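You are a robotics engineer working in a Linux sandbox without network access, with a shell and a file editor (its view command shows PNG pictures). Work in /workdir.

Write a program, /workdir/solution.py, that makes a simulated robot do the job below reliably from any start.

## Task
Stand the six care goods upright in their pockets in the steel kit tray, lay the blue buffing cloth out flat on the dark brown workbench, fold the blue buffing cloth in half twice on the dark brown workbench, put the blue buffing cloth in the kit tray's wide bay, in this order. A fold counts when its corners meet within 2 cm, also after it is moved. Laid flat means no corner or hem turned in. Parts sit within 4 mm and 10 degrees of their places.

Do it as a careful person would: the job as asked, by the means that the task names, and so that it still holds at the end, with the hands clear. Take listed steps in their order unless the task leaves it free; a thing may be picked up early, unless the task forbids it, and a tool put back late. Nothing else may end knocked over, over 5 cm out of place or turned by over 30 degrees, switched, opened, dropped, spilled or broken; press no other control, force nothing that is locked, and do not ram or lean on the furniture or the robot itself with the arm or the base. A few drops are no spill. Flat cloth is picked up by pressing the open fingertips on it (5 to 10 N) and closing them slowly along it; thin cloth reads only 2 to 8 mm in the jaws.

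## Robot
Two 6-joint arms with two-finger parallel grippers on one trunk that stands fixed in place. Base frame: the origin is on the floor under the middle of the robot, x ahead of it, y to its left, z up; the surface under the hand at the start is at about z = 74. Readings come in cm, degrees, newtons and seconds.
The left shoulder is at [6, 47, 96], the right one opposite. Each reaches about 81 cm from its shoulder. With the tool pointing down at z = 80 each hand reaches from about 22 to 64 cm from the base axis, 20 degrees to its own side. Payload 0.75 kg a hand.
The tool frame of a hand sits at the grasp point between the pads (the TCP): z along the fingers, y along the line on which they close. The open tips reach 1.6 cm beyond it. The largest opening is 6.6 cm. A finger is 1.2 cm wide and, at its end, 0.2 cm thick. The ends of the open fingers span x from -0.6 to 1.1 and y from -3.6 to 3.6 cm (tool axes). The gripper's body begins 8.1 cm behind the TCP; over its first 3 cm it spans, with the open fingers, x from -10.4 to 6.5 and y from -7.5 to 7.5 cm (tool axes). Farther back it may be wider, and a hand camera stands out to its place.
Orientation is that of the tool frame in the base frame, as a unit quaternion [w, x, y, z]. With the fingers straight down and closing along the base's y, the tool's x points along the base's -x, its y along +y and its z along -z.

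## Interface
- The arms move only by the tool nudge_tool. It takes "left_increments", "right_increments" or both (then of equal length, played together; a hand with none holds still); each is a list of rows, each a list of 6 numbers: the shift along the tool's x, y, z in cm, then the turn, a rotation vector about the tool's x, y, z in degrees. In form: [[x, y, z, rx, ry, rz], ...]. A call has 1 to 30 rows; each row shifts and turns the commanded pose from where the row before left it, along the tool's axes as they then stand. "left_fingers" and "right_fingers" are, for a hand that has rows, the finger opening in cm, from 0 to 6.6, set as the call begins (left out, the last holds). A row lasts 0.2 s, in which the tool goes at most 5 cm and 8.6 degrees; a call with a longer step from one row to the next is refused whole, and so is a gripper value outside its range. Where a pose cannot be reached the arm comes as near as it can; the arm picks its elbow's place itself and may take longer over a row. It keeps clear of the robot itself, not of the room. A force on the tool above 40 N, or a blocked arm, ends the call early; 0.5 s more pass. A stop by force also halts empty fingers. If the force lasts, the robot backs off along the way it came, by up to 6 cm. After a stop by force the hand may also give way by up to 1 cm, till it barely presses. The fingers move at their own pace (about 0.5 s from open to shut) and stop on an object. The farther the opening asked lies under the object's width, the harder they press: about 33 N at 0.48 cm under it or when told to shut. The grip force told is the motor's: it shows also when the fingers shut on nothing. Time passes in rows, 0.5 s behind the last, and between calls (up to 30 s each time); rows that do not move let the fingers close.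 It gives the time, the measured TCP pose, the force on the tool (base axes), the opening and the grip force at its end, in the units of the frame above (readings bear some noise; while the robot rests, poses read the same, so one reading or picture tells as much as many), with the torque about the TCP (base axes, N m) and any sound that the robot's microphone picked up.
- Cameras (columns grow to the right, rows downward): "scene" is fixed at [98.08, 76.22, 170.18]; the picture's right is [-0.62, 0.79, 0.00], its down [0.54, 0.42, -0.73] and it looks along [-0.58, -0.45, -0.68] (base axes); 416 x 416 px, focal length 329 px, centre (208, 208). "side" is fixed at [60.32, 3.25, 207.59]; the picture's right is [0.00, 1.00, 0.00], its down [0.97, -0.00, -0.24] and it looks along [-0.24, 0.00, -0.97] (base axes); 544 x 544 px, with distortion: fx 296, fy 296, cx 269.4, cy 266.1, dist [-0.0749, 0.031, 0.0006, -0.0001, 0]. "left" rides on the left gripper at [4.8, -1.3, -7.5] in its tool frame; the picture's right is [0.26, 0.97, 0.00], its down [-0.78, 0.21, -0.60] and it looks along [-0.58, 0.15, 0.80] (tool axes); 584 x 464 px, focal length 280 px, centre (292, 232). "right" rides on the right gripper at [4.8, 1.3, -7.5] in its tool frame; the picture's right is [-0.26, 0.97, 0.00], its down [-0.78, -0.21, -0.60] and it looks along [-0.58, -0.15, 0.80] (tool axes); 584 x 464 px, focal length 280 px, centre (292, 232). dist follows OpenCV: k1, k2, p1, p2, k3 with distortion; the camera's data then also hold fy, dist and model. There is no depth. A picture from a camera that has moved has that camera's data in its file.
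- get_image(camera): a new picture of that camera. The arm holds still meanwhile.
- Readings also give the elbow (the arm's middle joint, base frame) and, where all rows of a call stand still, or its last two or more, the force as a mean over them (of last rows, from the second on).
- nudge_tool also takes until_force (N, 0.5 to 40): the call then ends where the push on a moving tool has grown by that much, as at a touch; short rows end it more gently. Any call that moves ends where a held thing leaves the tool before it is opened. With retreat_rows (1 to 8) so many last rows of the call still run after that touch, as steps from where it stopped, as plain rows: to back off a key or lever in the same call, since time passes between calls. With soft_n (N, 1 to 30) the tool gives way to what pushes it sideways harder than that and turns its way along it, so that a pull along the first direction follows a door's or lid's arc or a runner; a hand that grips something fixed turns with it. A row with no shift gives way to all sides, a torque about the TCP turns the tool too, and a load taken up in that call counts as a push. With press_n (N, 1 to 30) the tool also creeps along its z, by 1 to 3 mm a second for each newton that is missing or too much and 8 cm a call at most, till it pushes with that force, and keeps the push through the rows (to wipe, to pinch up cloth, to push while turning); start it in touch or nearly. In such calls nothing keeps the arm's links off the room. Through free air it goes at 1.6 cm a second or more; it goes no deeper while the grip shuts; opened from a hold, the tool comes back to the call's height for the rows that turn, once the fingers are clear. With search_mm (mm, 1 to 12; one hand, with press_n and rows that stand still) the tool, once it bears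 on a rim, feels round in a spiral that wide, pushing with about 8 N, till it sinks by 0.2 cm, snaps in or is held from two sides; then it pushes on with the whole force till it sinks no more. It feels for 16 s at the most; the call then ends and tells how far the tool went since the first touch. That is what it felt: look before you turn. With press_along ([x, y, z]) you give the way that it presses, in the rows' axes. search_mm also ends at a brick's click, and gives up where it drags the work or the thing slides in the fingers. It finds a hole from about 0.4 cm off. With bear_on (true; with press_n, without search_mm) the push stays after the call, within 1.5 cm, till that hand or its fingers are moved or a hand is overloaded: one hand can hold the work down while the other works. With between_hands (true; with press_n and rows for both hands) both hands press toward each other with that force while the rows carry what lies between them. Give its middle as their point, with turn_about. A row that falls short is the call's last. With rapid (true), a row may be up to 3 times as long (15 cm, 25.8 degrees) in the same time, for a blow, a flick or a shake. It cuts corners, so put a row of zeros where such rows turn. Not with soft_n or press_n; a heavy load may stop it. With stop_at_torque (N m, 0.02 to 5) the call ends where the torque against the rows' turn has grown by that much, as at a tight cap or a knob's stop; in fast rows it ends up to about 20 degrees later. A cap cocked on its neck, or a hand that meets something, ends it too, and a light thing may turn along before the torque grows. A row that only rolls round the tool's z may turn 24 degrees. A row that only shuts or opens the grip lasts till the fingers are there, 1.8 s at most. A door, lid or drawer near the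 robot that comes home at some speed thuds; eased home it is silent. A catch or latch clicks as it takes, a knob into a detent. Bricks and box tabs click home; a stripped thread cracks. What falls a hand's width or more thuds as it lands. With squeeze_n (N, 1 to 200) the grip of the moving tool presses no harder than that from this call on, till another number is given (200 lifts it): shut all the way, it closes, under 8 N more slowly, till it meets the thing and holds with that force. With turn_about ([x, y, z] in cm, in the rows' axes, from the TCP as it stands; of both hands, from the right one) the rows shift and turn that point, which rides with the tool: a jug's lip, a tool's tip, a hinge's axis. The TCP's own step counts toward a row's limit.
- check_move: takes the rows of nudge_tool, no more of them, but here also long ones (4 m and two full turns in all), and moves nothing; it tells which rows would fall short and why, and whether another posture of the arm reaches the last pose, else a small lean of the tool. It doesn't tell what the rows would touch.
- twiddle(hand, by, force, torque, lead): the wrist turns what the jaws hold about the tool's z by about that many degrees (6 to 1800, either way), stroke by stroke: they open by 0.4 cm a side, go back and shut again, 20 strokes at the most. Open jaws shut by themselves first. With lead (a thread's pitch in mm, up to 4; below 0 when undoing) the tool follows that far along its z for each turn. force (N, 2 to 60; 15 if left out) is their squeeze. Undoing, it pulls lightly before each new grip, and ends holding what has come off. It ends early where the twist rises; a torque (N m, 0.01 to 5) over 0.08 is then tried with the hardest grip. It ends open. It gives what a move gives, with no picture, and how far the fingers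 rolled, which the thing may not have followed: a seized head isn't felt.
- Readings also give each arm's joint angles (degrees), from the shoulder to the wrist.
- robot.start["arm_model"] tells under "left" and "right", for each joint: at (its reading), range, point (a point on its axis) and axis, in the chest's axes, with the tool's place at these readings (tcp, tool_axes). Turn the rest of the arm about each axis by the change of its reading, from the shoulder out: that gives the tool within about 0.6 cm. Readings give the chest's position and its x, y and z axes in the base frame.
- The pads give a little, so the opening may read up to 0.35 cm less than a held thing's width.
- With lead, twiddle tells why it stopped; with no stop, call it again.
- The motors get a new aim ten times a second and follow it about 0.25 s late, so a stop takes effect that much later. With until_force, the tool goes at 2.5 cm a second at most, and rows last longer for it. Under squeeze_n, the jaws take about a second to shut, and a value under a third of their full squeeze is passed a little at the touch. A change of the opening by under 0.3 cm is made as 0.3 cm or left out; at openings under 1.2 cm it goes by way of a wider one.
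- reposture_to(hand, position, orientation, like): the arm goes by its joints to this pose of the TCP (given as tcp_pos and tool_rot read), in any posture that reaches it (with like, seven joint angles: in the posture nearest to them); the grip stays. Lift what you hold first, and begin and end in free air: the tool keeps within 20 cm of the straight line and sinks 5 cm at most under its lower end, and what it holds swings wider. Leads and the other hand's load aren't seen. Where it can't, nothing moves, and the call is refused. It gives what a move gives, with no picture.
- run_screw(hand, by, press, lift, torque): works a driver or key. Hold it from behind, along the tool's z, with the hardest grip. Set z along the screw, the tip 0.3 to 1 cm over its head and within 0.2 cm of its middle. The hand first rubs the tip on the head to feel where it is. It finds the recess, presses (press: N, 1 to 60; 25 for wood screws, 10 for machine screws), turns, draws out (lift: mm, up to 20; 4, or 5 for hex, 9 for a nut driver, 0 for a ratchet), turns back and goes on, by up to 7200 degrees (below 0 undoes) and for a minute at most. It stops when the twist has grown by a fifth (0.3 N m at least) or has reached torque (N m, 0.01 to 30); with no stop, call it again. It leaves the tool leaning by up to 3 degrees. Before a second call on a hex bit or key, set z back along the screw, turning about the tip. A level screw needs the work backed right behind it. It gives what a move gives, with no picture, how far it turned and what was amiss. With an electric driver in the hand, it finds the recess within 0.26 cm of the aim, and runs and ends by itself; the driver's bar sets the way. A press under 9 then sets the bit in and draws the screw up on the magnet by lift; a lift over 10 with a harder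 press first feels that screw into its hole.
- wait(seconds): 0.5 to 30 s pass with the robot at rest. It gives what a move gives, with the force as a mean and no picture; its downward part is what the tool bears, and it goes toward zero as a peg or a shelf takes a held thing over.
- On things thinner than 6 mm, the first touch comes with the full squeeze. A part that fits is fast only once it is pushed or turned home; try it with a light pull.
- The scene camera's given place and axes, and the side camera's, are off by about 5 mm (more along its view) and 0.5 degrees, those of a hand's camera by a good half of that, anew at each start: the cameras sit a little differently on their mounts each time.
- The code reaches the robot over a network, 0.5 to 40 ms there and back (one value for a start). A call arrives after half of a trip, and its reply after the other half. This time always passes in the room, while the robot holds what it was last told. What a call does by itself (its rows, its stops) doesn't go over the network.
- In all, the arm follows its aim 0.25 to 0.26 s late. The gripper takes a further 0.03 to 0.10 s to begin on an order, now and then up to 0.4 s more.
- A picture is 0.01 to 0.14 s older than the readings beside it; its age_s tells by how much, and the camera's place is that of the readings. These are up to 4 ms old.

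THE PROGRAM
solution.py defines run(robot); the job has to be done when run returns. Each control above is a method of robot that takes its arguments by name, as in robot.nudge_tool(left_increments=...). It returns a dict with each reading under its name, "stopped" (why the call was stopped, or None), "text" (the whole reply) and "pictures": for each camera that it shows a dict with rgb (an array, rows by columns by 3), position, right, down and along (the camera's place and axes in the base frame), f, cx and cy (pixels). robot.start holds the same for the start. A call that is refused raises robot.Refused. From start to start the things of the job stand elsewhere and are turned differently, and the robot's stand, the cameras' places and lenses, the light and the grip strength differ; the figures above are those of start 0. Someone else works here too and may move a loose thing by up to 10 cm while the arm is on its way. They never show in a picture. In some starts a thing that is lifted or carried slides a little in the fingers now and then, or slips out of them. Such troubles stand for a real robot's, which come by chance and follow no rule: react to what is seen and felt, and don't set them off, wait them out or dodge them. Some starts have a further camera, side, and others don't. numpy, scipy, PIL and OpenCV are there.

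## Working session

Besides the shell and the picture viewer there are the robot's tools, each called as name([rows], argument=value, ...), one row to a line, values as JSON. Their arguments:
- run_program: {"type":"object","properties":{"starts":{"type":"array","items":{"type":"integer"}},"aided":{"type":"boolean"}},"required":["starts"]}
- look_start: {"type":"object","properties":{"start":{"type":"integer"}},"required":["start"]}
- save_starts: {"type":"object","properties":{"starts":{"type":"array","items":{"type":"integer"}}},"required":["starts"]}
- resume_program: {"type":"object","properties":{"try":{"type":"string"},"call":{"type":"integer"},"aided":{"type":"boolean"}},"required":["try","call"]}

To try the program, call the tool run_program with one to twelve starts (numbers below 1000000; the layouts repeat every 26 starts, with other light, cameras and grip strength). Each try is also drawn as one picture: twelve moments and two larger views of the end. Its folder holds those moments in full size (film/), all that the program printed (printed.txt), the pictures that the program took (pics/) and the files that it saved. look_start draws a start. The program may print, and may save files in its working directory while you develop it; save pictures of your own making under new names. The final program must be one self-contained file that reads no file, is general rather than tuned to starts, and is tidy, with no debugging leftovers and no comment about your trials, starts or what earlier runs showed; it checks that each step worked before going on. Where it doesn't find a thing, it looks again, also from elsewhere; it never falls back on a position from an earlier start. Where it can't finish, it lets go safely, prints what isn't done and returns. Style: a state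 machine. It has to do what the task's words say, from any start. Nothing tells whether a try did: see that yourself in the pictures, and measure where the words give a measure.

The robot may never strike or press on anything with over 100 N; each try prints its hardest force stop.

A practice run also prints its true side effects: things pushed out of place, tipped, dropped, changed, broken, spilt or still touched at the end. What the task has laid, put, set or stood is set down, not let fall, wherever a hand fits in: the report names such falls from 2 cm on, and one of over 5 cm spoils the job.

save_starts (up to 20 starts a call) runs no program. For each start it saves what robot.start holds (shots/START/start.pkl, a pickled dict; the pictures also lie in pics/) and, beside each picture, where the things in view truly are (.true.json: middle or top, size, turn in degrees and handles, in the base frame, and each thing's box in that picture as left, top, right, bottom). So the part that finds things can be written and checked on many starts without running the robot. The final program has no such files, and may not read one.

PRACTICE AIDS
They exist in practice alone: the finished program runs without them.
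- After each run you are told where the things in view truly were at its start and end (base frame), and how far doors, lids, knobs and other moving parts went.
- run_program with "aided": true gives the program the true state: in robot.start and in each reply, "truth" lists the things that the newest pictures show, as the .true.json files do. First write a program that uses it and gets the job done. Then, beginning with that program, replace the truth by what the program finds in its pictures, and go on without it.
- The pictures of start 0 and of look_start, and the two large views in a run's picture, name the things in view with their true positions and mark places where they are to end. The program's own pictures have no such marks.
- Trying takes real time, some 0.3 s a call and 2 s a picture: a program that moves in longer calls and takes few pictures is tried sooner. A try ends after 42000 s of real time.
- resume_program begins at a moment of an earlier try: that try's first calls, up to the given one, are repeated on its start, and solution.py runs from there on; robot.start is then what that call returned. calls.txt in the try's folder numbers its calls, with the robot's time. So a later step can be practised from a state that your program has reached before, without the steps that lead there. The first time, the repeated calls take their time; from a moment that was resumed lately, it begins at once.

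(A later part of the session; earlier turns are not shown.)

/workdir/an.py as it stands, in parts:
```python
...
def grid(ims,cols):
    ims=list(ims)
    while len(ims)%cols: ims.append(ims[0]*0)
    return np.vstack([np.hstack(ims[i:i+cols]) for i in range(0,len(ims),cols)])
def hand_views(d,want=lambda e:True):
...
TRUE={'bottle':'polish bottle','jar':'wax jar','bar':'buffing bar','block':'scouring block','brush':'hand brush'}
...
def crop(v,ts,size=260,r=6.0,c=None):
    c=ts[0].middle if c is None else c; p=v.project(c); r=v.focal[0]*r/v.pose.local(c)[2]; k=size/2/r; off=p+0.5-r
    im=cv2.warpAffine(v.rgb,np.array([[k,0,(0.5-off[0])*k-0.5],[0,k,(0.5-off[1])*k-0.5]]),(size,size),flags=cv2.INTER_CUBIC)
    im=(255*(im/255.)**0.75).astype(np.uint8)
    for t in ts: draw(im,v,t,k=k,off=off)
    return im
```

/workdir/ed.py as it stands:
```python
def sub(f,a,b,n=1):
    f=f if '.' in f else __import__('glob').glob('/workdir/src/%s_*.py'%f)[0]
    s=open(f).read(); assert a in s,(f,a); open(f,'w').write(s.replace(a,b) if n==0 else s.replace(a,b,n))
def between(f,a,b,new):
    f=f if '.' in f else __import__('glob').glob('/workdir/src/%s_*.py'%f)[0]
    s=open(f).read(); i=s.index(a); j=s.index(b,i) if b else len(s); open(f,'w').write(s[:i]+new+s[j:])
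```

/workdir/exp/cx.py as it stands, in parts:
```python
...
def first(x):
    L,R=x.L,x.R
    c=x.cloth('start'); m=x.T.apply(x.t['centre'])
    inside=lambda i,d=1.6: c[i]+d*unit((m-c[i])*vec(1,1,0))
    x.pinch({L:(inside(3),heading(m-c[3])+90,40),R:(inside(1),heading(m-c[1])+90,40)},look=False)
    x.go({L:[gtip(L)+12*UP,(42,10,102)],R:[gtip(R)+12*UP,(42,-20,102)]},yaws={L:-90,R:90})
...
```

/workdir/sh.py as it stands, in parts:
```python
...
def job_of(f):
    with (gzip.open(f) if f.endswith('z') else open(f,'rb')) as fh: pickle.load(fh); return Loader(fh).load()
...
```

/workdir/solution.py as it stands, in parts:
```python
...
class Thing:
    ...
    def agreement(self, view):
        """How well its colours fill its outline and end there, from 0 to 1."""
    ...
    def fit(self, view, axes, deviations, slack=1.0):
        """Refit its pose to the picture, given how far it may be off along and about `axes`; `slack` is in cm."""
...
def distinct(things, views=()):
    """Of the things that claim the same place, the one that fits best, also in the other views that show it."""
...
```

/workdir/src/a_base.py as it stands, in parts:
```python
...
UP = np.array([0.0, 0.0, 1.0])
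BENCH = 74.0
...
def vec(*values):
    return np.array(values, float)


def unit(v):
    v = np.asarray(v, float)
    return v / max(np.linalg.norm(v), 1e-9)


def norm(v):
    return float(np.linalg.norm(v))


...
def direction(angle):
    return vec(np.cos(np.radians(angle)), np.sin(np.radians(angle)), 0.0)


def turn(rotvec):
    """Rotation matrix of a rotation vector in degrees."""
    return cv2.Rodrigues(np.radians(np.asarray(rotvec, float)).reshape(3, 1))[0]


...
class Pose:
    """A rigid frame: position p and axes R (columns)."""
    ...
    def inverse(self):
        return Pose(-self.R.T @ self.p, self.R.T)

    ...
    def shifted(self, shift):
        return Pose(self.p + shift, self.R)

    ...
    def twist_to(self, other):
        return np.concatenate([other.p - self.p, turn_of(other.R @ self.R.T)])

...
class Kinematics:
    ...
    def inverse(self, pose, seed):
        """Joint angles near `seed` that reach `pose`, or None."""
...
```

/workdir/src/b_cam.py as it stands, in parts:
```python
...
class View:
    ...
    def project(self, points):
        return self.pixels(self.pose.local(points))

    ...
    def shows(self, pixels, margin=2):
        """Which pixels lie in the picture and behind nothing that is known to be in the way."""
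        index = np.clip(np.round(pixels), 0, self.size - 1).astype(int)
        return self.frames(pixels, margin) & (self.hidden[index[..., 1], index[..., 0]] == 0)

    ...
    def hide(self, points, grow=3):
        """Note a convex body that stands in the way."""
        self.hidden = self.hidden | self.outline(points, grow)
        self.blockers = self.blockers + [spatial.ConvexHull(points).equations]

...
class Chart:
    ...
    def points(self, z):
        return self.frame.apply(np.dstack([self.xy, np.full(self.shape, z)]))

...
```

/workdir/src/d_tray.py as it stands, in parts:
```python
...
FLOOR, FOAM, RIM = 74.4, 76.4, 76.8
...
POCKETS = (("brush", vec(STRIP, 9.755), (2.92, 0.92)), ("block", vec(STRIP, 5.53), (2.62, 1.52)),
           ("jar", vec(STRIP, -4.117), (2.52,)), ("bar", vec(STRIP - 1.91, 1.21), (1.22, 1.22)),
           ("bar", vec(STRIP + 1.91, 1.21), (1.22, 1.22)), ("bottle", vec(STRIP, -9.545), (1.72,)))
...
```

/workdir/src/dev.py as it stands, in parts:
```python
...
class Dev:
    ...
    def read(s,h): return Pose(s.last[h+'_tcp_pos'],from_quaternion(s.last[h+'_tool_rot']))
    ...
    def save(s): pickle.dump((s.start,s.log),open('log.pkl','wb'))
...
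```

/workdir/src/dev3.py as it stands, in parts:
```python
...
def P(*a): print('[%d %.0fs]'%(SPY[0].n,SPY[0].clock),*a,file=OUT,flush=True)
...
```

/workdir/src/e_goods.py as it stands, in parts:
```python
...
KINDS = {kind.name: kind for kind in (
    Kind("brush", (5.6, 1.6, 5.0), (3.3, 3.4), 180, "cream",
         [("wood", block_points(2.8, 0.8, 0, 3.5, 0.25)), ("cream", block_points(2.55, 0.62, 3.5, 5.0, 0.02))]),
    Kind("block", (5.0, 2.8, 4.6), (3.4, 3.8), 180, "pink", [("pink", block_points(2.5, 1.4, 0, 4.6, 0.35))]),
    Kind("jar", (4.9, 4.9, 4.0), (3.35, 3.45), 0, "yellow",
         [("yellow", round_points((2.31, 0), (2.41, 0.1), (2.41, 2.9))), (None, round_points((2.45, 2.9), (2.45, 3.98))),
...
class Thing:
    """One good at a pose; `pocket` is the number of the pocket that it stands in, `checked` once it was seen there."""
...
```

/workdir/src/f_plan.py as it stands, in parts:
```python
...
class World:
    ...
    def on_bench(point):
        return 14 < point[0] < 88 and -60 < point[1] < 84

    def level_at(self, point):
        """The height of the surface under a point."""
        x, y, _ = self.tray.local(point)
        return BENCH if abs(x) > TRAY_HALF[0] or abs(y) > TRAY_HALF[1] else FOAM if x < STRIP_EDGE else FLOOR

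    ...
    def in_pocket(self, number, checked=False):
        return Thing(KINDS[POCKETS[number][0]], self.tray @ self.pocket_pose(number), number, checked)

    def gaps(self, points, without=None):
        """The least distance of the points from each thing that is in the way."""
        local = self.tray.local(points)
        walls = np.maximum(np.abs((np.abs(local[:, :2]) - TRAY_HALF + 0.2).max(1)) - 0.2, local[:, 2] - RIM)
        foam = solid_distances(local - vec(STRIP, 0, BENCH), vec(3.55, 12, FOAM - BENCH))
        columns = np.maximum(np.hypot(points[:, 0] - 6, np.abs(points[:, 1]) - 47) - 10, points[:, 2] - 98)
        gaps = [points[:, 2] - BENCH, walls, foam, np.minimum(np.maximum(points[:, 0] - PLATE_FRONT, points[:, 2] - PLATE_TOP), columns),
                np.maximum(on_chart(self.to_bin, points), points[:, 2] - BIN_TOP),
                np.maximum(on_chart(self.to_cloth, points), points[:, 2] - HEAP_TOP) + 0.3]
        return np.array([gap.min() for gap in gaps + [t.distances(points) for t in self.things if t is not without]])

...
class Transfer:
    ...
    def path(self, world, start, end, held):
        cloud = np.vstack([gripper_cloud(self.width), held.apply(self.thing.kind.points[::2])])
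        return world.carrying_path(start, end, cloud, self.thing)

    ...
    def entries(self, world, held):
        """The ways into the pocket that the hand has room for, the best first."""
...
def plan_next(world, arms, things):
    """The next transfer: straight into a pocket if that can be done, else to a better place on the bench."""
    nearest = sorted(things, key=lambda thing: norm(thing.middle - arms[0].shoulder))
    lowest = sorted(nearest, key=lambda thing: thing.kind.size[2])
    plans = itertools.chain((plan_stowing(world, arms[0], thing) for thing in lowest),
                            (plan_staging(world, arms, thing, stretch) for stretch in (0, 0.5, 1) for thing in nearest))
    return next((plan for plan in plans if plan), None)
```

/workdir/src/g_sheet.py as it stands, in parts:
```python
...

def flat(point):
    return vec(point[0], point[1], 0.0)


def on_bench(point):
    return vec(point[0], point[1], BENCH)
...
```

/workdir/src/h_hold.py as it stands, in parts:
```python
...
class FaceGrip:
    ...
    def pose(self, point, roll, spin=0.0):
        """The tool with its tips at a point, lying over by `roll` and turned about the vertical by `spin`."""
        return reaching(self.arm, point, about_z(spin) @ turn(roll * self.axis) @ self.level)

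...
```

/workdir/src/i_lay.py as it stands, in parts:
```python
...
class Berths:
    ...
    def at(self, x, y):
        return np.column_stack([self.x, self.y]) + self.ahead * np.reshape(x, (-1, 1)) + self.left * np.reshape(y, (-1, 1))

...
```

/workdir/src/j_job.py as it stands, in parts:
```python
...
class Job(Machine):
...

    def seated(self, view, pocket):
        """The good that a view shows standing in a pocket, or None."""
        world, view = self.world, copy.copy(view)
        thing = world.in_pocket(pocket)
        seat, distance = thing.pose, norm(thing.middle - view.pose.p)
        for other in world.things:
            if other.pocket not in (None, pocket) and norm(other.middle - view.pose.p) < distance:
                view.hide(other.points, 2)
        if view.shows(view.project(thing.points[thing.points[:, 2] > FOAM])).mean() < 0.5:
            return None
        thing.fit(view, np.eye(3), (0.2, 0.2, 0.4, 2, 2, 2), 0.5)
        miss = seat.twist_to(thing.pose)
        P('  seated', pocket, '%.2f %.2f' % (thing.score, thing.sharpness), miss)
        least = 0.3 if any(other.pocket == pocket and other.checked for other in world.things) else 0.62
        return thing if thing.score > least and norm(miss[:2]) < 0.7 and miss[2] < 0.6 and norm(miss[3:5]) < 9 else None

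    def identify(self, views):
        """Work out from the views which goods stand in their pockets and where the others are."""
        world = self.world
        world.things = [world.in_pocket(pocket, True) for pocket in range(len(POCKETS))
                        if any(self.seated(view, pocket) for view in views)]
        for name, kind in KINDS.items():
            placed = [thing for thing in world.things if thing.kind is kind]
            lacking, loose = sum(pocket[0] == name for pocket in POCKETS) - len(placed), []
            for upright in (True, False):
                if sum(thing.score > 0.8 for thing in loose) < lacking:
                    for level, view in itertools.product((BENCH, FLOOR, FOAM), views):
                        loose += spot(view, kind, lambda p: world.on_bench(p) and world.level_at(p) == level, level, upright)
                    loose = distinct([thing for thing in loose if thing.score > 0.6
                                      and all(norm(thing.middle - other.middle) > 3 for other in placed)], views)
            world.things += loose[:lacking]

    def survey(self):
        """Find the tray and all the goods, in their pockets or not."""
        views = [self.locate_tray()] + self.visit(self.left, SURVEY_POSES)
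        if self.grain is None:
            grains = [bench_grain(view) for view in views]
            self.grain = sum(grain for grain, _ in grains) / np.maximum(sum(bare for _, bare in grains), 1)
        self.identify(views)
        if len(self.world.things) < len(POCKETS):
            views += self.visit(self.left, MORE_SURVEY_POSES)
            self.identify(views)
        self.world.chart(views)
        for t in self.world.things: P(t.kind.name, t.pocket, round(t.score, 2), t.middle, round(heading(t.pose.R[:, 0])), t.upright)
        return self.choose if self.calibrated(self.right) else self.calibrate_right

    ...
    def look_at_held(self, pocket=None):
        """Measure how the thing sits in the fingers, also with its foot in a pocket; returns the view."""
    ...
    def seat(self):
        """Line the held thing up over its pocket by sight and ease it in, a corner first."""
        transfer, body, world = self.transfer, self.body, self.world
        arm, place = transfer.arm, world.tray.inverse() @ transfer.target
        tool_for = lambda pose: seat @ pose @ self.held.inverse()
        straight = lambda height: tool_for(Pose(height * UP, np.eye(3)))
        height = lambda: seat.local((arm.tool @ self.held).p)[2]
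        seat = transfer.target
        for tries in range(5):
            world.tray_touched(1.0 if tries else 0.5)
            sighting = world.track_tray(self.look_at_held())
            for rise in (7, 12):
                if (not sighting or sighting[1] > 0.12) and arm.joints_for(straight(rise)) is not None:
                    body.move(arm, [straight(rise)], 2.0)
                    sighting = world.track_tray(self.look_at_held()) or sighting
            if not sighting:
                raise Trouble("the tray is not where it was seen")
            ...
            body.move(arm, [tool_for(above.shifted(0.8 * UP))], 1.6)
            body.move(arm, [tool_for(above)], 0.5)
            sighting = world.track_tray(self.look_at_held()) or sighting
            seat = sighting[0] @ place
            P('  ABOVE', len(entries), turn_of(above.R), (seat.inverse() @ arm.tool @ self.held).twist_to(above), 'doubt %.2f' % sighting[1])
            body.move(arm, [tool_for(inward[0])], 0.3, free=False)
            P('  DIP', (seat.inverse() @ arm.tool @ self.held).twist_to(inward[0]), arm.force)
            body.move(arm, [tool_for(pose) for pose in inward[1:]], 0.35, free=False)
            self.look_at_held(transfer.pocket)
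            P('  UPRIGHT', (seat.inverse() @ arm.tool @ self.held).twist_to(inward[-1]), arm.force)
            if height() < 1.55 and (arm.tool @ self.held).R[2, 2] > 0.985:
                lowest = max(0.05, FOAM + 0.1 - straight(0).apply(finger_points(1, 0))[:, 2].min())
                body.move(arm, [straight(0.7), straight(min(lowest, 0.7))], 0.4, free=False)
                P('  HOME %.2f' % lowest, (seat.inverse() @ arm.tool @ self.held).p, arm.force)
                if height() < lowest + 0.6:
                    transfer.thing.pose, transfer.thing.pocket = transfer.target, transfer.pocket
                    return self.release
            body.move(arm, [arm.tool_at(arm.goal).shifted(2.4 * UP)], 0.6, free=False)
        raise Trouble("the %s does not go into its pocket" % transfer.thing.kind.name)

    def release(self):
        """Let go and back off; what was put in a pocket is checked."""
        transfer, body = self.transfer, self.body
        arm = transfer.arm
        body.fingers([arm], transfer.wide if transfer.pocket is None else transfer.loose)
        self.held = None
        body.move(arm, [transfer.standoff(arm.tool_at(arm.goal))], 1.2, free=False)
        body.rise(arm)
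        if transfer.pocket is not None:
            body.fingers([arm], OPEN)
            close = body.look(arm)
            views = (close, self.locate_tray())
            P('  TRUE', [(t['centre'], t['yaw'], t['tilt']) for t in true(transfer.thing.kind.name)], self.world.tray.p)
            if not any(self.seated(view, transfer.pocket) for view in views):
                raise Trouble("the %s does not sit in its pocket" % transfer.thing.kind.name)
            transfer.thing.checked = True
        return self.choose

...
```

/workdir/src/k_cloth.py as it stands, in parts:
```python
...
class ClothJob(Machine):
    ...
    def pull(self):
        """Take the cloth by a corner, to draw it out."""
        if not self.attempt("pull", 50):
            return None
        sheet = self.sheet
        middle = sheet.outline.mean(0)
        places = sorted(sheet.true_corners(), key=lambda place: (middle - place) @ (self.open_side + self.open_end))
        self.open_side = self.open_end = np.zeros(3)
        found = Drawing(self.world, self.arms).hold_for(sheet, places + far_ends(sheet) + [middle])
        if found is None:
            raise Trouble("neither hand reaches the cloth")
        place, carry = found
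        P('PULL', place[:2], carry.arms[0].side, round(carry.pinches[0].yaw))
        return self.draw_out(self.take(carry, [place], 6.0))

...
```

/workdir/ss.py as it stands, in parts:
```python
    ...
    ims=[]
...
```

```bash
cd /workdir && sed -n '120,230p' src/e_goods.py; cat > t2.py <<'E'
exec(open('sh.py').read())
L,vs=hand_views('180_start39',lambda e:e['n'] in(561,564,572,577,580) or 581<e['n']<=592)
j=job_of(sorted(glob.glob('runs/180_start39/ck_*.pkz'),key=os.path.getmtime)[0]); j=getattr(j,'job',j); w=j.world
ims=[]
for v in vs:
    t=w.in_pocket(0)
    if 'held' in v.e: t=Thing(KINDS['brush'],Pose(*v.e['held'][1:]))
    im=crop(v,[t],320,6.0); cv2.putText(im,str(v.n),(2,14),0,0.5,(255,255,0)); ims.append(im)
save('a.jpg',grid(ims,4))
E
python3 t2.py
```

```text
                inside = (labels == number) & shown
                area += inside.sum()
                matched += view.likeness(colour)[window][inside].sum()
        spilled = sum(view.likeness(colour)[window][ring].sum() for colour in {part[0] for part in drawn} - {None, "white"})
        return float(matched / max(area + spilled, 0.25 * cv2.contourArea(cv2.convexHull(corners.astype(np.float32))), 1))

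    def edges(self, view, reach):
        """Points of its outline (own frame), and where and across which normal the picture shows each."""
        drawn, found = self.drawn(view), []
        for number, (colour, corners, pixels) in enumerate(drawn):
            if colour is None or len(corners) < 3:
                continue
            sides = np.roll(pixels, -1, 0) - pixels
            lengths = np.linalg.norm(sides, axis=1) + 1e-9
            places = np.interp(np.linspace(0, lengths.sum(), int(np.clip(lengths.sum() / 3, 24, 90)), endpoint=False),
                               np.append(0, np.cumsum(lengths)), np.arange(len(lengths) + 1))
            index, share = places.astype(int), places[:, None] % 1
            points = corners[index] * (1 - share) + np.roll(corners, -1, 0)[index] * share
            world, normals = self.pose.apply(points), (sides / lengths[:, None])[index, ::-1] * vec(1, -1)
            at = view.project(world)
            aside = normals @ view.pose.R[:, :2].T * (4 * view.pose.local(world)[:, 2:] / view.focal[0])
            free = view.frames(at, reach + 2) & ~view.covered(world + aside) & ~view.covered(world - aside)
            for _, _, nearer in drawn[number + 1:]:
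                outline = nearer.astype(np.float32)
                free &= np.array([cv2.pointPolygonTest(outline, tuple(p), True) < -1.5 for p in at])
            steps, likeness = profiles(view.likeness(colour), at, normals, reach + 1)
            colours = profiles(view.smooth, at, normals, reach + 1)[1]
            offsets, seen = peaks(steps[1:-1], likeness[:, :-2] - likeness[:, 2:], 0.15, 0.3,
                                  np.linalg.norm(colours[:, 2:] - colours[:, :-2], axis=2))
            found.append([values[free & seen] for values in (points, at + offsets[:, None] * normals, normals)])
        return [np.vstack(values) for values in zip(*found)]

    def fit(self, view, axes, deviations, slack=1.0):
        """Refit its pose to the picture, given how far it may be off along and about `axes`; `slack` is in cm."""
        start, middle = self.pose, self.middle
        centred = Pose(middle, axes).inverse() @ start
        posed = lambda x: Pose(middle, axes) @ Pose(x[:3], turn(x[3:])) @ centred
        scale = view.focal[0] / max(view.pose.local(middle)[2], 5.0)
        fault = np.zeros(6)
        for share in (1.0, 0.6, 0.35, 0.2, 0.0):
            reach = int(np.clip(slack * share * scale, 3, 30))
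            points, edges, normals = self.edges(view, reach)
            self.sharpness = 0.0
            if len(points) < 12:
                break
            misses = lambda x: ((view.project(posed(x).apply(points)) - edges) * normals).sum(1) / (reach / 3)
            fault, miss, _ = robust_fit(misses, fault, spread(*deviations), 3)
            self.sharpness = float((np.abs(miss) < 1.5).mean())
            self.pose = posed(fault)
        self.score = self.agreement(view)
        return self

    def refit(self, view, slack=1.0):
        """Refit it as standing or lying on a level surface."""
        return self.fit(view, np.eye(3), (1.5, 1.5, 0.03, 0.1, 0.1, 20), slack)

    def refit_held(self, view, tool):
        """Refit it between the fingers, where it may have slid along them or swung round."""
        fitted = lambda thing: thing.fit(view, tool.R, (0.4, 0.1, 0.4, 0.7, 5, 0.7), 0.7)
        start, pad = self.pose, Pose(tool.apply(PAD), tool.R)
        if fitted(self).score > 0.8 and self.sharpness > 0.9:
            return self
        guesses = [self.at(pad @ Pose(slide, turn((0, swing, 0))) @ pad.inverse() @ start)
                   for swing in range(-45, 46, 15) for slide in box_points((-0.8, 0, 0.8), (0,), (-0.8, 0, 0.8))]
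        guesses = sorted(guesses, key=lambda guess: -guess.agreement(view))[:4]
        return max([self] + [fitted(guess) for guess in guesses],
                   key=lambda thing: thing.score + 0.4 * thing.sharpness + 0.02 * (thing is self))


def resting(kind, R, xy, level=BENCH):
    """A thing that rests with the axes R, its middle above xy."""
    return Thing(kind, Pose(np.append(xy - (R @ kind.middle)[:2], level - (kind.points @ R[2]).min()), R))


def spot(view, kind, within, level=BENCH, upright=True):
    """Things of a kind that a view shows resting on a level where `within(point)` holds, the clearest first."""
    mask = cv2.morphologyEx((view.likeness(kind.key) > 0.5).astype(np.uint8) * (1 - view.hidden), cv2.MORPH_OPEN,
                            np.ones((2, 2), np.uint8))
    _, _, stats, centres = cv2.connectedComponentsWithStats(mask)
    things = []
    for area, centre in zip(stats[1:, 4], centres[1:]):
        place = view.on_level(centre, level + 2.5)[0]
        size = area * (view.pose.local(place)[2] / view.focal[0]) ** 2
        if area < 6 or not 1.0 < size < 70 or not within(place):
            continue
        guesses = []
        for R in kind.postures(upright):
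            rested = resting(kind, R, np.zeros(2), level)
            for colour, points in kind.parts:
                if colour == kind.key:
                    anchor = rested.pose.apply(points.mean(0))
                    guesses.append(Thing(kind, rested.pose.shifted(view.on_level(centre, anchor[2])[0] - anchor)))
        for guess in guesses:
            guess.score = guess.agreement(view)
        guesses = sorted((guess for guess in guesses if guess.score > 0.25), key=lambda guess: -guess.score)
        things += [guess.refit(view) for guess in guesses[:2 if upright else 5]]
    return distinct(things)


def distinct(things, views=()):
    """Of the things that claim the same place, the one that fits best, also in the other views that show it."""

    def merit(thing):
        scores = [thing.agreement(view) for view in views if view.shows(view.project(thing.points)).mean() > 0.8]
        return thing.score + (0.7 * np.mean(scores) if scores else 0.5)

    kept = []
    for thing in sorted(things, key=merit, reverse=True):
        if all(norm(thing.middle - other.middle) > 3.0 for other in kept):
            kept.append(thing)
    return kept
```

View /workdir/v/a.jpg

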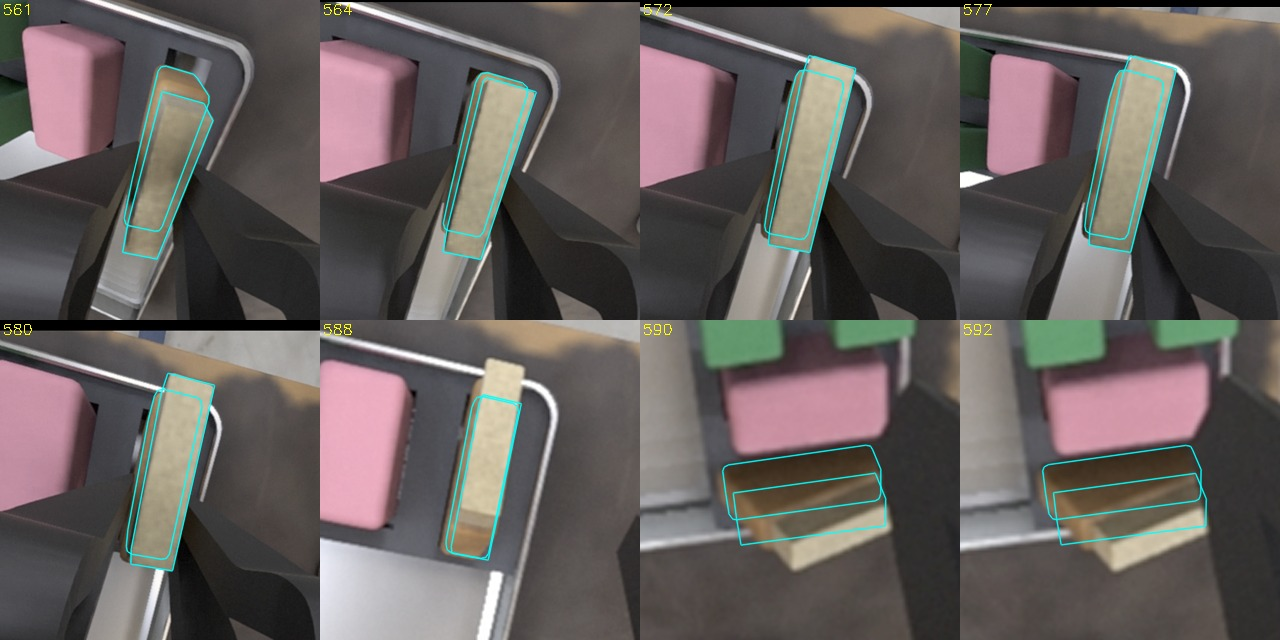

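```bash
cd /workdir && cp -r src bak/src_180 && python3 - <<'E'
from ed import *
between('j','    def seated(self, view, pocket):','    def survey(self):','''    def seated(self, view, pocket):
        """How well a view shows a good standing in its pocket, from 0 to 1."""
        thing = self.world.in_pocket(pocket)
        miss = thing.pose.twist_to(thing.fit(view, np.eye(3), (0.2, 0.2, 0.4, 2, 2, 2), 0.5).pose)
        P('  seated', pocket, '%.2f %.2f' % (thing.score, thing.sharpness), miss)
        return thing.score * (norm(miss[:2]) < 0.7 and miss[2] < 0.6 and norm(miss[3:5]) < 9)

    def occupant(self, views, pocket):
        """The good that the views show at a pocket: seated in it, or loose and caught on its edge; or None."""
        world, thing = self.world, self.world.in_pocket(pocket, True)
        views = [world.unblocked(view, thing) for view in views]
        views = [view for view in views if view.shows(view.project(thing.points[thing.points[:, 2] > FOAM])).mean() > 0.5][:3]
        scores = [self.seated(view, pocket) for view in views]
        if views and min(scores) < 0.8:
            for view in views:
                tilted = caught(thing, view)
                rivals = [tilted.at(tilted.pose).fit(other, np.eye(3), (0.2, 0.2, 0.4, 2, 2, 2), 0.5).score for other in views]
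                P('  caught', np.round(rivals, 2), thing.pose.twist_to(tilted.pose))
                if tilted.pose.R[2, 2] < 0.985 and np.mean(rivals) > max(np.mean(scores) + 0.1, 0.6):
                    return Thing(thing.kind, tilted.pose)
        least = 0.3 if any(other.pocket == pocket and other.checked for other in world.things) else 0.62
        return thing if max(scores, default=0) > least else None

    def identify(self, views):
        """Work out from the views which goods stand in their pockets and where the others are."""
        world = self.world
        world.things = list(filter(None, [self.occupant(views, pocket) for pocket in range(len(POCKETS))]))
        for name, kind in KINDS.items():
            placed = [thing for thing in world.things if thing.kind is kind]
            lacking, loose = sum(pocket[0] == name for pocket in POCKETS) - len(placed), []
            for upright in (True, False):
                if sum(thing.score > 0.8 for thing in loose) < lacking:
                    for level, view in itertools.product((BENCH, FLOOR, FOAM), views):
                        loose += spot(view, kind, lambda p: world.on_bench(p) and world.level_at(p) == level, level, upright)
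                    loose = distinct([thing for thing in loose if thing.score > 0.6
                                      and all(norm(thing.middle - other.middle) > 3 for other in placed)], views)
            world.things += loose[:lacking]

''')
sub('j','''            if not any(self.seated(view, transfer.pocket) for view in views):
''','''            found = self.occupant(views, transfer.pocket)
            if found is None or found.pocket is None:
''')
sub('f','''    def gaps(self, points, without=None):''','''    def unblocked(self, view, thing):
        """The view without the seated goods that stand in front of a thing."""
        view = copy.copy(view)
        for other in self.things:
            if other.pocket not in (None, thing.pocket) and norm(other.middle - view.pose.p) < norm(thing.middle - view.pose.p):
                view.hide(other.points, 2)
        return view

    def gaps(self, points, without=None):''')
sub('e','''def spot(view, kind''','''def caught(thing, view):
    """A seated thing as it fits a view best if it is tilted, with one side of its foot raised."""
    guesses = []
    for tilt, way, rise in itertools.product((12, 22), range(0, 360, 45), (0, 0.7)):
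        R = turn(tilt * direction(way))
        guesses.append(thing.at(thing.pose @ Pose((rise - (thing.kind.points @ R[2]).min()) * UP, R)))
    return max(guesses, key=lambda guess: guess.agreement(view)).fit(view, np.eye(3), (0.2, 0.2, 0.4, 6, 6, 2), 0.5)


def spot(view, kind''')
sub('j','''        seat = transfer.target
        for tries in range(5):''','''        lean = lambda: flat((seat.inverse() @ arm.tool @ self.held).R[:, 2])
        seat = transfer.target
        for tries in range(5):''')
sub('j','''            if height() < 1.55 and (arm.tool @ self.held).R[2, 2] > 0.985:''','''            if height() < 1.55 and norm(lean()) < 0.17:''')
sub('j','''                if height() < lowest + 0.6:
                    transfer.thing.pose, transfer.thing.pocket = transfer.target, transfer.pocket
                    return self.release
''','''                self.look_at_held(transfer.pocket)
                if height() < lowest + 0.7 and norm(lean()) < 0.17:
                    transfer.thing.pose, transfer.thing.pocket = transfer.target, transfer.pocket
                    return self.release
            if norm(lean()) > 0.12:
                aside = np.clip(aside + 0.22 * unit(lean()), -0.4, 0.4)
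''')
sub('j','''        tool_for = lambda pose: seat @ pose @ self.held.inverse()''','''        tool_for = lambda pose: seat @ pose.shifted(aside) @ self.held.inverse()''')
sub('j','''        seat = transfer.target
        for tries''','''        seat, aside = transfer.target, np.zeros(3)
        for tries''')
sub('j','''"""Line the held thing up over its pocket by sight and ease it in, a corner first."""''','''"""Line the held thing up over its pocket by sight and ease it in, a corner first.

        Where it catches on the edge, it leans away from there, and the next try goes a little that way."""''')
sub('g','''def flat(point):
    return vec(point[0], point[1], 0.0)


''','')
E
grep -n "^def \|^class " src/a_base.py; sed -n 1,60p src/a_base.py
```

```text
21:def vec(*values):
25:def unit(v):
30:def norm(v):
34:def wrap(angle, period=360.0):
38:def heading(v):
42:def direction(angle):
46:def turn(rotvec):
51:def turn_of(matrix):
56:def about_z(angle):
60:def from_quaternion(q):
64:def to_quaternion(matrix):
69:def pointing_down(yaw, lean=0.0, lean_to=None):
75:class Pose:
108:class Kinematics:
import collections
import contextlib
import copy
import dataclasses
import functools
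import itertools

import cv2
import numpy as np
from scipy import ndimage, optimize, spatial
from scipy.spatial.transform import Rotation

UP = np.array([0.0, 0.0, 1.0])
BENCH = 74.0
TIP = 1.6
OPEN = 6.6


# ---------------------------------------------------------------- geometry

def vec(*values):
    return np.array(values, float)


def unit(v):
    v = np.asarray(v, float)
    return v / max(np.linalg.norm(v), 1e-9)


def norm(v):
    return float(np.linalg.norm(v))


def wrap(angle, period=360.0):
    return (angle + period / 2) % period - period / 2


def heading(v):
    return float(np.degrees(np.arctan2(v[1], v[0])))


def direction(angle):
    return vec(np.cos(np.radians(angle)), np.sin(np.radians(angle)), 0.0)


def turn(rotvec):
    """Rotation matrix of a rotation vector in degrees."""
    return cv2.Rodrigues(np.radians(np.asarray(rotvec, float)).reshape(3, 1))[0]


def turn_of(matrix):
    """Rotation vector in degrees of a rotation matrix."""
    return Rotation.from_matrix(matrix).as_rotvec(degrees=True)


def about_z(angle):
    return turn([0.0, 0.0, angle])


def from_quaternion(q):
```

```bash
cd /workdir && python3 - <<'E'
from ed import *
sub('a','''def wrap(angle''','''def flat(point):
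    return vec(point[0], point[1], 0.0)


def wrap(angle''')
E
cat > t2.py <<'E'
exec(open('sh.py').read())
import time
def P(*a): print('     ',*a) if 'caught' in a[0] and VERB else None
VERB=0
for r in ('28','30','32','39'):
    d='180_start'+r
    txt=open('runs/%s/out.txt'%d).read()
    ev=[(int(n),int(p)) for n,p in re.findall(r'\[(\d+) \d+s\]   TRUE \[.*\n.*seated (\d)',txt)]
    j=job_of(sorted(glob.glob('runs/%s/ck_*.pkz'%d),key=lambda f:int(re.findall(r'ck_(\d+)',f)[0]))[0]); j=getattr(j,'job',j); w=j.world
    L,vs=hand_views(d,lambda e:any(n-8<e['n']<=n for n,_ in ev) or r=='39' and 590<e['n']<=600)
    w.things=[]
    for n,p in ev:
        views=[v for v in vs if v.n<=n][-2:]; t0=time.time(); VERB=1
        t=j.occupant(views,p); print(r,n,p,[round(j.seated(w.unblocked(v,w.in_pocket(p)),p),2) for v in views],t and t.pocket,'%.1f'%(time.time()-t0))
        w.things.append(w.in_pocket(p,True))
    if r=='39':
        views=[v for v in vs if v.n>590]; t0=time.time(); j.identify(views); print([(t.kind.name,t.pocket,t.middle,t.pose.R[:,2]) for t in w.things],time.time()-t0)
        p=plan_next(w,j.body.arms,[t for t in w.things if t.pocket is None]); print(p.thing.kind.name,p.pocket,p.lean,p.cost,p.target.p,(p.target@p.grasp).R[:,2])
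        p=plan_next(w,j.body.arms,[t for t in w.things if t.pocket is None and t.kind.name=='bottle']); print(p.thing.kind.name,p.pocket,p.lean,p.cost,p.target.p,(p.target@p.grasp).R[:,2])
E
python3 t2.py 2>&1 | cut -c1-400
```

```text
28 69 4 [0.97, 0.93] 4 0.1
28 98 3 [0.97, 0.96] 3 0.1
28 149 1 [0.97, 0.95] 1 0.1
28 199 2 [0.89, 0.89] 2 0.1
28 248 5 [0.89, 0.89] 5 0.1
28 311 0 [0.9, 0.84] 0 0.1
30 71 1 [0.97, 0.94] 1 0.1
30 100 0 [0.9, 0.74] 0 0.1
30 137 4 [0.97, 0.93] 4 0.1
30 190 5 [0.9, 0.85] 5 0.1
30 248 3 [0.95, 0.95] 3 0.1
30 306 2 [0.93, 0.88] 2 0.1
32 71 2 [0.91, 0.93] 2 0.1
32 100 0 [0.92, 0.64] 0 0.1
32 133 4 [0.96, 0.95] 4 0.1
32 469 1 [0.97, 0.95] 1 0.1
32 532 3 [0.88, 0.92] 3 0.1
39 74 2 [0.93, 0.91] 2 0.1
39 103 4 [0.96, 0.93] 4 0.1
39 140 3 [0.88, 0.91] 3 0.1
39 517 1 [0.97, 0.95] 1 0.1
        caught [0.86] [ -0.11  -0.43   0.73 -21.62   0.85  -0.44]
39 590 0 [0.69, 0.32] None 0.1
        caught [0.54] [  0.23  -0.12   0.93  -0.25 -14.02  -0.13]
[('block', 1, array([38.88, 37.95, 76.7 ]), array([0., 0., 1.])), ('jar', 2, array([29.24, 38.23, 76.4 ]), array([0., 0., 1.])), ('bar', 3, array([34.62, 39.98, 77.5 ]), array([0., 0., 1.])), ('bar', 4, array([34.51, 36.16, 77.5 ]), array([0., 0., 1.])), ('brush', None, array([44.72, 37.88, 76.5 ]), array([-0.,  0.,  1.])), ('bottle', None, array([56.6 , 34.81, 78.4 ]), array([0., 0., 1.]))] 0.927
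bottle 5 0 0.2844706355437029 [23.81 38.38 74.4 ] [ 0.  0. -1.]
bottle 5 0 0.2844706355437029 [23.81 38.38 74.4 ] [ 0.  0. -1.]
```

```bash
cd /workdir && python3 - <<'E'
from ed import *
sub('j','''            if found is None or found.pocket is None:
''','''            if found is None:
''')
sub('j','''            transfer.thing.checked = True
''','''            self.world.things[self.world.things.index(transfer.thing)] = found
''')
E
python3 - <<'E'
import re
s=open('t2.py').read()
s=s.replace("for r in ('28','30','32','39')","for r in ('39',)").replace("w.things.append(w.in_pocket(p,True))","w.things.append(t)")
s=s[:s.index("        views=[v for v in vs if v.n>590]")]+"""        p=plan_next(w,j.body.arms,[t for t in w.things if t.pocket is None]); print(p.thing.kind.name,p.pocket,p.lean,p.cost,p.target.p,(p.target@p.grasp).R[:,2], len(p.entries(w,p.grasp.inverse())))
"""
open('t2.py','w').write(s)
E
python3 t2.py 2>&1 | tail -3| cut -c1-400; cat cl.sh; for r in 28 30; do ./cl.sh 180_start$r 'VERDICT|FOLD|GATE|TROUBLE|SWEEP|corner|crease|TRUE (decide|groomed)' 60 | wc -l; done
```

```text
        caught [0.86] [ -0.11  -0.43   0.73 -21.62   0.85  -0.44]
39 590 0 [0.69, 0.32] None 0.1
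brush None 0 6.57474328890738 [54. 25. 74.] [ 0.02  0.37 -0.93] 9
#!/bin/bash
# cl.sh RUN [pattern] [width]: cloth log
for d in runs/$1_start*; do echo "== $d"; sed -n '/KEPT chart_bench\|REVIVED/,$p' $d/out.txt | grep -E "${2:-TRUE decide|shape|VERDICT|GATE|TROUBLE|STOPPED|PULL|FINAL|END|real}" | sed 's/array//g; s/  */ /g; s/\[\[.*\]\] gaps/gaps/; s/TRUE decide //' | cut -c1-${3:-110}; done
1
1sed: can't read runs/180_start28_start*/out.txt: No such file or directory
sed: can't read runs/180_start30_start*/out.txt: No such file or directory
```

```bash
cd /workdir && ./cl.sh 180 'FOLD|GATE|TROUBLE|SWEEP|corner|crease|TRUE groomed|END' 130 | cut -c1-130 | head -150
```

```text
== runs/180_start28
[465 674s] corner right 1 missing 0.34
[467 680s] corner right -1 missing 0.77
[470 691s] TROUBLE groom the cloth does not lie as it was seen
[480 713s] corner right 1 missing 0.32
[482 719s] corner right -1 missing 0.73
[485 730s] corner left 1 missing 4.07
[485 730s] SWEEP [50.48 4.33] [58.6 13.31] 13.0 pin [ 35.11 -12.69] 0.0
[546 840s] corner right 1 missing 0.28
[548 847s] corner right -1 missing 0.28
[551 857s] corner left 1 missing 1.98
[551 857s] SWEEP [51.6 2.17] [57.95 8.51] 19.0 pin [ 33.91 -15.52] 0.0
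[573 901s] corner right 1 missing 0.29
[575 907s] corner right -1 missing 0.43
[578 918s] corner left 1 missing 1.59
[580 922s] corner left -1 missing 0.58
[647 1039s] corner right 1 missing 0.61
[649 1046s] corner right -1 missing 0.05
[652 1056s] corner left 1 missing 0.74
[654 1059s] corner left -1 missing 3.05
[757 1244s] corner right 1 missing 0.56
[759 1250s] corner right -1 missing 1.16
[762 1263s] corner left 1 missing 2.05
[764 1266s] corner left -1 missing 1.36
[840 1402s] corner right 1 missing 0.75
[842 1408s] corner right -1 missing 0.54
[845 1419s] corner left 1 missing 0.42
[847 1422s] corner left -1 missing 0.63
[848 1422s] TRUE groomed open 1.0 top 75.4 gaps [28.2 28.6 38.9 38.9 47.4 48.9] level 48.9
[848 1422s] FOLD1 [(([43.25, 9.8 ]), -88, 0.0), (([ 44.29, -25.4 ]), 92, 0.0)] lay [ 38.5 -26.5] 12 -1 cost 4.2
[872 1478s] crease 43221000000000011100000000000113
[872 1478s] crease 65432111111112222222211100000000
[894 1511s] TROUBLE spread the left hand does not get hold of the cloth
[1204 2038s] corner left 1 missing 1.99
[1204 2038s] SWEEP [51.27 2.53] [57.72 8.78] 18.0 pin [ 33.3 -14.87] 0.0
[1232 2087s] corner right 1 missing 0.44
[1234 2093s] corner right -1 missing 1.14
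[1237 2105s] corner left 1 missing 0.56
[1239 2108s] corner left -1 missing 0.50
[1240 2108s] TRUE groomed open 0.93 top 75.3 gaps [26.1 28.5 36.2 38.8 45.4 47.3] level 47.3
[1240 2108s] FOLD1 [(([41.51, 5.2 ]), -90, 0.0), (([ 40.79, -28.81]), 90, 0.0)] lay [ 38.5 -26.5] 12 -1 cost 4.2
[1282 2188s] END 0 [] {'spread': 21, 'pull': 2, 'trouble': 2, 'first fold': 2}
== runs/180_start30
[752 1159s] corner right 1 missing 0.09
[754 1164s] corner right -1 missing 0.88
[754 1164s] SWEEP [ 45.01 -29.04] [ 43.16 -36.12] 0.0 pin [51.64 -3.78] 32.0
[782 1214s] corner right 1 missing 0.56
[784 1218s] corner right -1 missing 0.01
[787 1229s] corner left 1 missing 0.46
[789 1232s] corner left -1 missing 0.49
[790 1232s] TRUE groomed open 0.95 top 75.5 gaps [27.8 29.1 37.3 39.1 47.4 47.9] level 47.9
[790 1232s] FOLD1 [(([37.92, 3.4 ]), -59, 0.0), (([ 55.22, -26.44]), 121, 10.0)] lay [ 34. -25.] 0 -1 cost 6.7
[815 1288s] crease 54332111100000000000000000002357
[815 1288s] crease 43210000000000000000000000011356
[894 1422s] corner right 1 missing 0.45
[896 1426s] corner right -1 missing 1.27
[896 1426s] SWEEP [ 34.2 -30.44] [ 30.12 -37.21] 0.0 pin [47.47 -8.4 ] 35.0
[1034 1664s] corner right 1 missing 0.76
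[1036 1666s] corner right -1 missing 0.66
[1039 1675s] corner left 1 missing 0.30
[1041 1679s] corner left -1 missing 1.27
[1043 1682s] TROUBLE turn_over the left hand does not reach the cloth
[1054 1707s] corner right 1 missing 0.75
[1056 1710s] corner right -1 missing 0.55
[1059 1718s] corner left 1 missing 0.34
[1061 1722s] corner left -1 missing 1.36
[1176 1910s] corner right 1 missing 0.84
[1178 1914s] corner right -1 missing 0.93
[1178 1914s] SWEEP [ 35.47 -30.17] [ 32.01 -36.7 ] 0.0 pin [47.67 -7.13] 32.0
[1206 1961s] corner right 1 missing 0.98
[1208 1966s] corner right -1 missing 0.14
[1211 1975s] corner left 1 missing 1.79
[1214 1985s] corner left -1 missing 0.56
[1259 2068s] END 0 [] {'spread': 22, 'pull': 3, 'first fold': 1, 'trouble': 1}
== runs/180_start32
[595 724s] TROUBLE cramped [ 39.82 -29.89 74. ]
[784 1063s] corner right 1 missing 1.83
[786 1067s] corner right -1 missing 0.53
[789 1076s] corner left 1 missing 0.71
[791 1080s] corner left -1 missing 0.58
[1012 1448s] corner right 1 missing 0.63
[1014 1451s] corner right -1 missing 0.13
[1017 1461s] corner left 1 missing 0.57
[1019 1463s] corner left -1 missing 0.95
[1020 1463s] TRUE groomed open 0.95 top 75.5 gaps [27.6 28.3 38. 39.1 46.8 48.4] level 48.4
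[1020 1463s] FOLD1 [(([38.19, 6.91]), -63, 0.0), (([ 53.69, -24.07]), 117, 0.0)] lay [ 34. -25.] 0 -1 cost 6.7
[1048 1525s] crease 54333333333445432100000000124567
[1048 1525s] crease 54322111000111000000000000000000
[1086 1591s] corner right 1 missing 1.09
[1088 1594s] corner right -1 missing 0.64
[1091 1604s] corner left 1 missing 0.40
[1094 1612s] corner left -1 missing 0.67
[1095 1612s] TRUE groomed open 0.96 top 75.4 gaps [28.2 28.4 37.8 39.2 46.7 48.9] level 48.9
[1095 1612s] FOLD1 [(([40.33, 6.91]), -72, 0.0), (([ 50.93, -25.85]), 108, 0.0)] lay [ 34. -25.] 0 -1 cost 6.7
[1127 1677s] crease 53210000000000000000000000000000
[1127 1677s] crease 54210000000000000000000000001346
[1165 1744s] corner right 1 missing 1.82
[1167 1748s] corner right -1 missing 0.50
[1170 1758s] corner left 1 missing 0.33
[1172 1760s] corner left -1 missing 0.95
[1286 1957s] corner right 1 missing 0.59
[1288 1961s] corner right -1 missing 1.03
[1288 1961s] SWEEP [ 36.18 -31.36] [ 32.79 -38.1 ] 0.0 pin [47.85 -8.16] 35.0
[1356 2073s] corner right 1 missing 0.53
[1358 2076s] corner right -1 missing 0.34
[1361 2086s] corner left 1 missing 0.48
[1363 2091s] corner left -1 missing 0.66
[1364 2091s] TRUE groomed open 0.97 top 75.3 gaps [28.4 28.6 39. 39.1 48.1 48.6] level 48.6
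[1364 2091s] FOLD1 [(([42.14, 10.29]), -82, 0.0), (([ 47.04, -24.69]), 98, 0.0)] lay [ 34. -25.] 0 -1 cost 6.7
[1392 2152s] crease 54333456555443222111112211000000
[1392 2152s] crease 65544433222111100000000000111223
[1404 2178s] END 0 ['stand the bottle in its pocket'] {'spread': 19, 'pull': 3, 'first fold': 3}
== runs/180_start39
[792 1025s] TROUBLE spread the cloth has left the fingers
[794 1031s] TROUBLE back_off there is no room to draw the cloth out
[1116 1566s] corner left 1 missing 0.57
[1119 1574s] corner left -1 missing 0.39
[1123 1586s] corner right 1 missing 0.97
[1125 1590s] corner right -1 missing 0.42
[1126 1590s] TRUE groomed open 1.0 top 75.6 gaps [28.7 29.2 38.3 39.1 47.9 48.7] level 48.7
[1126 1590s] FOLD1 [(([36.47, 6.72]), -73, 0.0), (([ 46.54, -26.92]), 107, 0.0)] lay [ 35.5 -25. ] 6 -1 cost 3.7
[1154 1652s] crease 54322221110000000000000000000000
[1154 1652s] crease 66544322221221110000000111223344
[1271 1838s] corner right 1 missing 5.58
[1273 1842s] corner right -1 missing -0.10
[1276 1854s] corner left 1 missing 0.27
[1278 1857s] corner left -1 missing 0.80
[1430 2115s] END 0 ['stand the bottle in its pocket'] {'spread': 21, 'pull': 3, 'trouble': 2, 'first fold': 1}
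```

```bash
cd /workdir && N=11 K=0.6 python3 ss.py 180_ | tail -3
```

```text
(no output)
```

View /workdir/v/a.jpg

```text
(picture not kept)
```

```bash
cd /workdir && for d in runs/180_start*; do echo == $d; grep -A40 FOLD1 $d/out.txt | awk '/FOLD1/{p=1} p{print} /VERDICT/{p=0}' | grep -E "offset|aside|pinched|TRUE|shape|crease|VERDICT" | sed 's/  */ /g' | cut -c1-200; done
```

```text
== runs/180_start28
[850 1426s] offset [-0. -0.02] misfit 2.3 cloth 356
[853 1435s] aside [-0.26 0.12] 0.05
[854 1436s] pinched left 0.26 [-0.11 0.05]
[856 1441s] offset [-0.19 0.2 ] misfit 3.0 cloth 344
[860 1452s] aside [0.12 0.08] 0.05
[861 1453s] pinched right 0.26 [0. 0.02]
[872 1478s] TRUE decide open 0.5 top 76.6 [[39.4, -5.8, 0.8], [38.2, -8.1, 0.1], [49.3, -44.1, 0.1], [46.4, -44.0, 1.5]] gaps [ 2.7 3.2 36.9 37.7 38.8 39.6] level 39.6
[872 1478s] shape [14.97 40.81] [0.8 1.36 0.38]
[872 1478s] crease 43221000000000011100000000000113
[872 1478s] crease 65432111111112222222211100000000
[872 1478s] shape [14.97 40.81] [7.78 1.42 0.46]
[872 1478s] VERDICT spread
[1242 2112s] offset [-0.2 0. ] misfit 3.5 cloth 349
[1249 2120s] aside [-0.09 0.19] 0.05
[1250 2121s] pinched left 0.26 [-0.06 0.13]
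[1252 2126s] offset [-0.21 0.04] misfit 3.9 cloth 347
[1256 2131s] aside [ 0.02 -0.27] 0.06
[1257 2133s] pinched right 0.29 [-0.19 -0.34]
[1270 2162s] TRUE decide open 0.51 top 75.8 [[40.3, -5.3, 0.1], [39.9, -8.2, 0.3], [47.6, -45.2, 1.4], [48.8, -43.2, 1.0]] gaps [ 2.4 2.9 36.1 37.8 38.9 40.6] level 40.6
[1270 2162s] shape [15.74 41.03] [0.71 1.61 1.04]
[1270 2162s] shape [15.74 41.03] [7.93 1.45 0.74]
[1270 2162s] VERDICT spread
== runs/180_start30
[792 1237s] offset [0.05 0.05] misfit 3.8 cloth 351
[798 1249s] aside [0.17 0.23] 0.07
[799 1250s] pinched left 0.26 [0.01 0.06]
[801 1255s] offset [-0.16 0.2 ] misfit 2.8 cloth 313
[804 1260s] aside [ 0.17 -0.03] 0.07
[805 1261s] pinched right 0.23 [0.46 0.09]
[815 1288s] TRUE decide open 0.52 top 75.7 [[41.3, -44.4, 0.2], [41.6, -42.7, 0.1], [43.0, -4.9, 0.5], [40.4, -5.0, 0.5]] gaps [ 1.7 2.6 37.7 37.8 39.4 39.5] level 39.5
[815 1288s] shape [16.08 39.86] [0.34 1.25 0.57]
[815 1288s] crease 54332111100000000000000000002357
[815 1288s] crease 43210000000000000000000000011356
[815 1288s] shape [16.08 39.86] [7.56 1.44 0.76]
[815 1288s] VERDICT spread
== runs/180_start32
[1022 1467s] offset [ 0.06 -0.02] misfit 11.1 cloth 338
[1027 1478s] aside [-0.3 0.24] 0.07
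[1028 1479s] pinched left 0.3 [-0.1 0.21]
[1030 1484s] offset [-0.25 0.28] misfit 13.7 cloth 319
[1037 1497s] aside [ 0.15 -0.02] 0.05
[1038 1499s] pinched right 0.19 [0.23 0.13]
[1048 1525s] TRUE decide open 0.5 top 76.6 [[41.9, -5.6, 1.2], [40.4, -5.1, 0.3], [41.5, -44.4, 0.3], [40.4, -44.0, 2.6]] gaps [ 1.8 2.6 38.5 38.8 39. 39.3] level 39.3
[1048 1525s] shape [14.6 40.2] [1.05 0.62 0.66]
[1048 1525s] crease 54333333333445432100000000124567
[1048 1525s] crease 54322111000111000000000000000000
[1048 1525s] shape [14.6 40.2] [7.81 1. 1.15]
[1048 1525s] VERDICT spread
[1097 1616s] offset [0.16 0.19] misfit 9.9 cloth 355
[1104 1629s] aside [0.4 0.47] 0.08
[1105 1630s] pinched left 0.27 [0.11 0.44]
[1107 1635s] offset [-0.19 0.79] misfit 15.4 cloth 319
[1114 1648s] aside [0.21 0.3 ] 0.04
[1115 1649s] pinched right 0.24 [0.3 0.26]
[1127 1677s] TRUE decide open 0.52 top 76.9 [[40.1, -5.6, 1.7], [42.9, -6.3, 0.2], [41.6, -45.8, 0.4], [40.7, -41.8, 0.6]] gaps [ 3.3 4.1 35.6 36.2 39.5 40.2] level 40.2
[1127 1677s] shape [16. 40.2] [0.5 1.17 0.74]
[1127 1677s] crease 53210000000000000000000000000000
[1127 1677s] crease 54210000000000000000000000001346
[1127 1677s] shape [16. 40.2] [7.7 1.17 0.96]
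[1127 1677s] VERDICT spread
[1366 2094s] offset [-0.2 -0.01] misfit 7.1 cloth 334
[1371 2105s] aside [-0.2 0.24] 0.06
[1372 2106s] pinched left 0.22 [0.02 0.2 ]
[1374 2111s] offset [-0.22 2. ] misfit 11.1 cloth 281
[1381 2124s] aside [0.23 0.05] 0.06
[1382 2125s] pinched right 0.19 [0.41 0.28]
[1392 2152s] TRUE decide open 0.49 top 76.4 [[41.8, -5.2, 0.7], [38.7, -4.8, 0.9], [42.6, -43.6, 0.9], [40.7, -44.2, 1.4]] gaps [ 2.1 3.1 38.4 39. 39. 39.5] level 39.5
[1392 2152s] shape [15.02 39.88] [0.65 1.24 0.55]
[1392 2152s] crease 54333456555443222111112211000000
[1392 2152s] crease 65544433222111100000000000111223
[1392 2152s] shape [15.02 39.88] [7.86 1.27 0.55]
[1392 2152s] VERDICT spread
== runs/180_start39
[1128 1596s] offset [-0.1 -0.2] misfit 3.6 cloth 357
[1133 1607s] aside [-0.15 0.17] -0.01
[1134 1609s] pinched right 0.24 [-0.34 0.29]
[1136 1614s] offset [ 0.07 -1. ] misfit 4.6 cloth 346
[1143 1626s] aside [ 0. -0.3] 0.05
[1144 1628s] pinched left 0.28 [-0.04 -0.31]
[1154 1652s] TRUE decide open 0.48 top 76.5 [[39.2, -5.0, 1.0], [38.9, -6.4, 0.1], [43.9, -44.0, 0.1], [43.3, -43.2, 1.9]] gaps [ 1.7 2.1 37.1 37.9 38.4 39.3] level 39.3
[1154 1652s] shape [14.73 40.68] [1.01 0.7 0.57]
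[1154 1652s] crease 54322221110000000000000000000000
[1154 1652s] crease 66544322221221110000000111223344
[1154 1652s] shape [14.73 40.68] [7.91 0.9 0.57]
[1154 1652s] VERDICT spread
```

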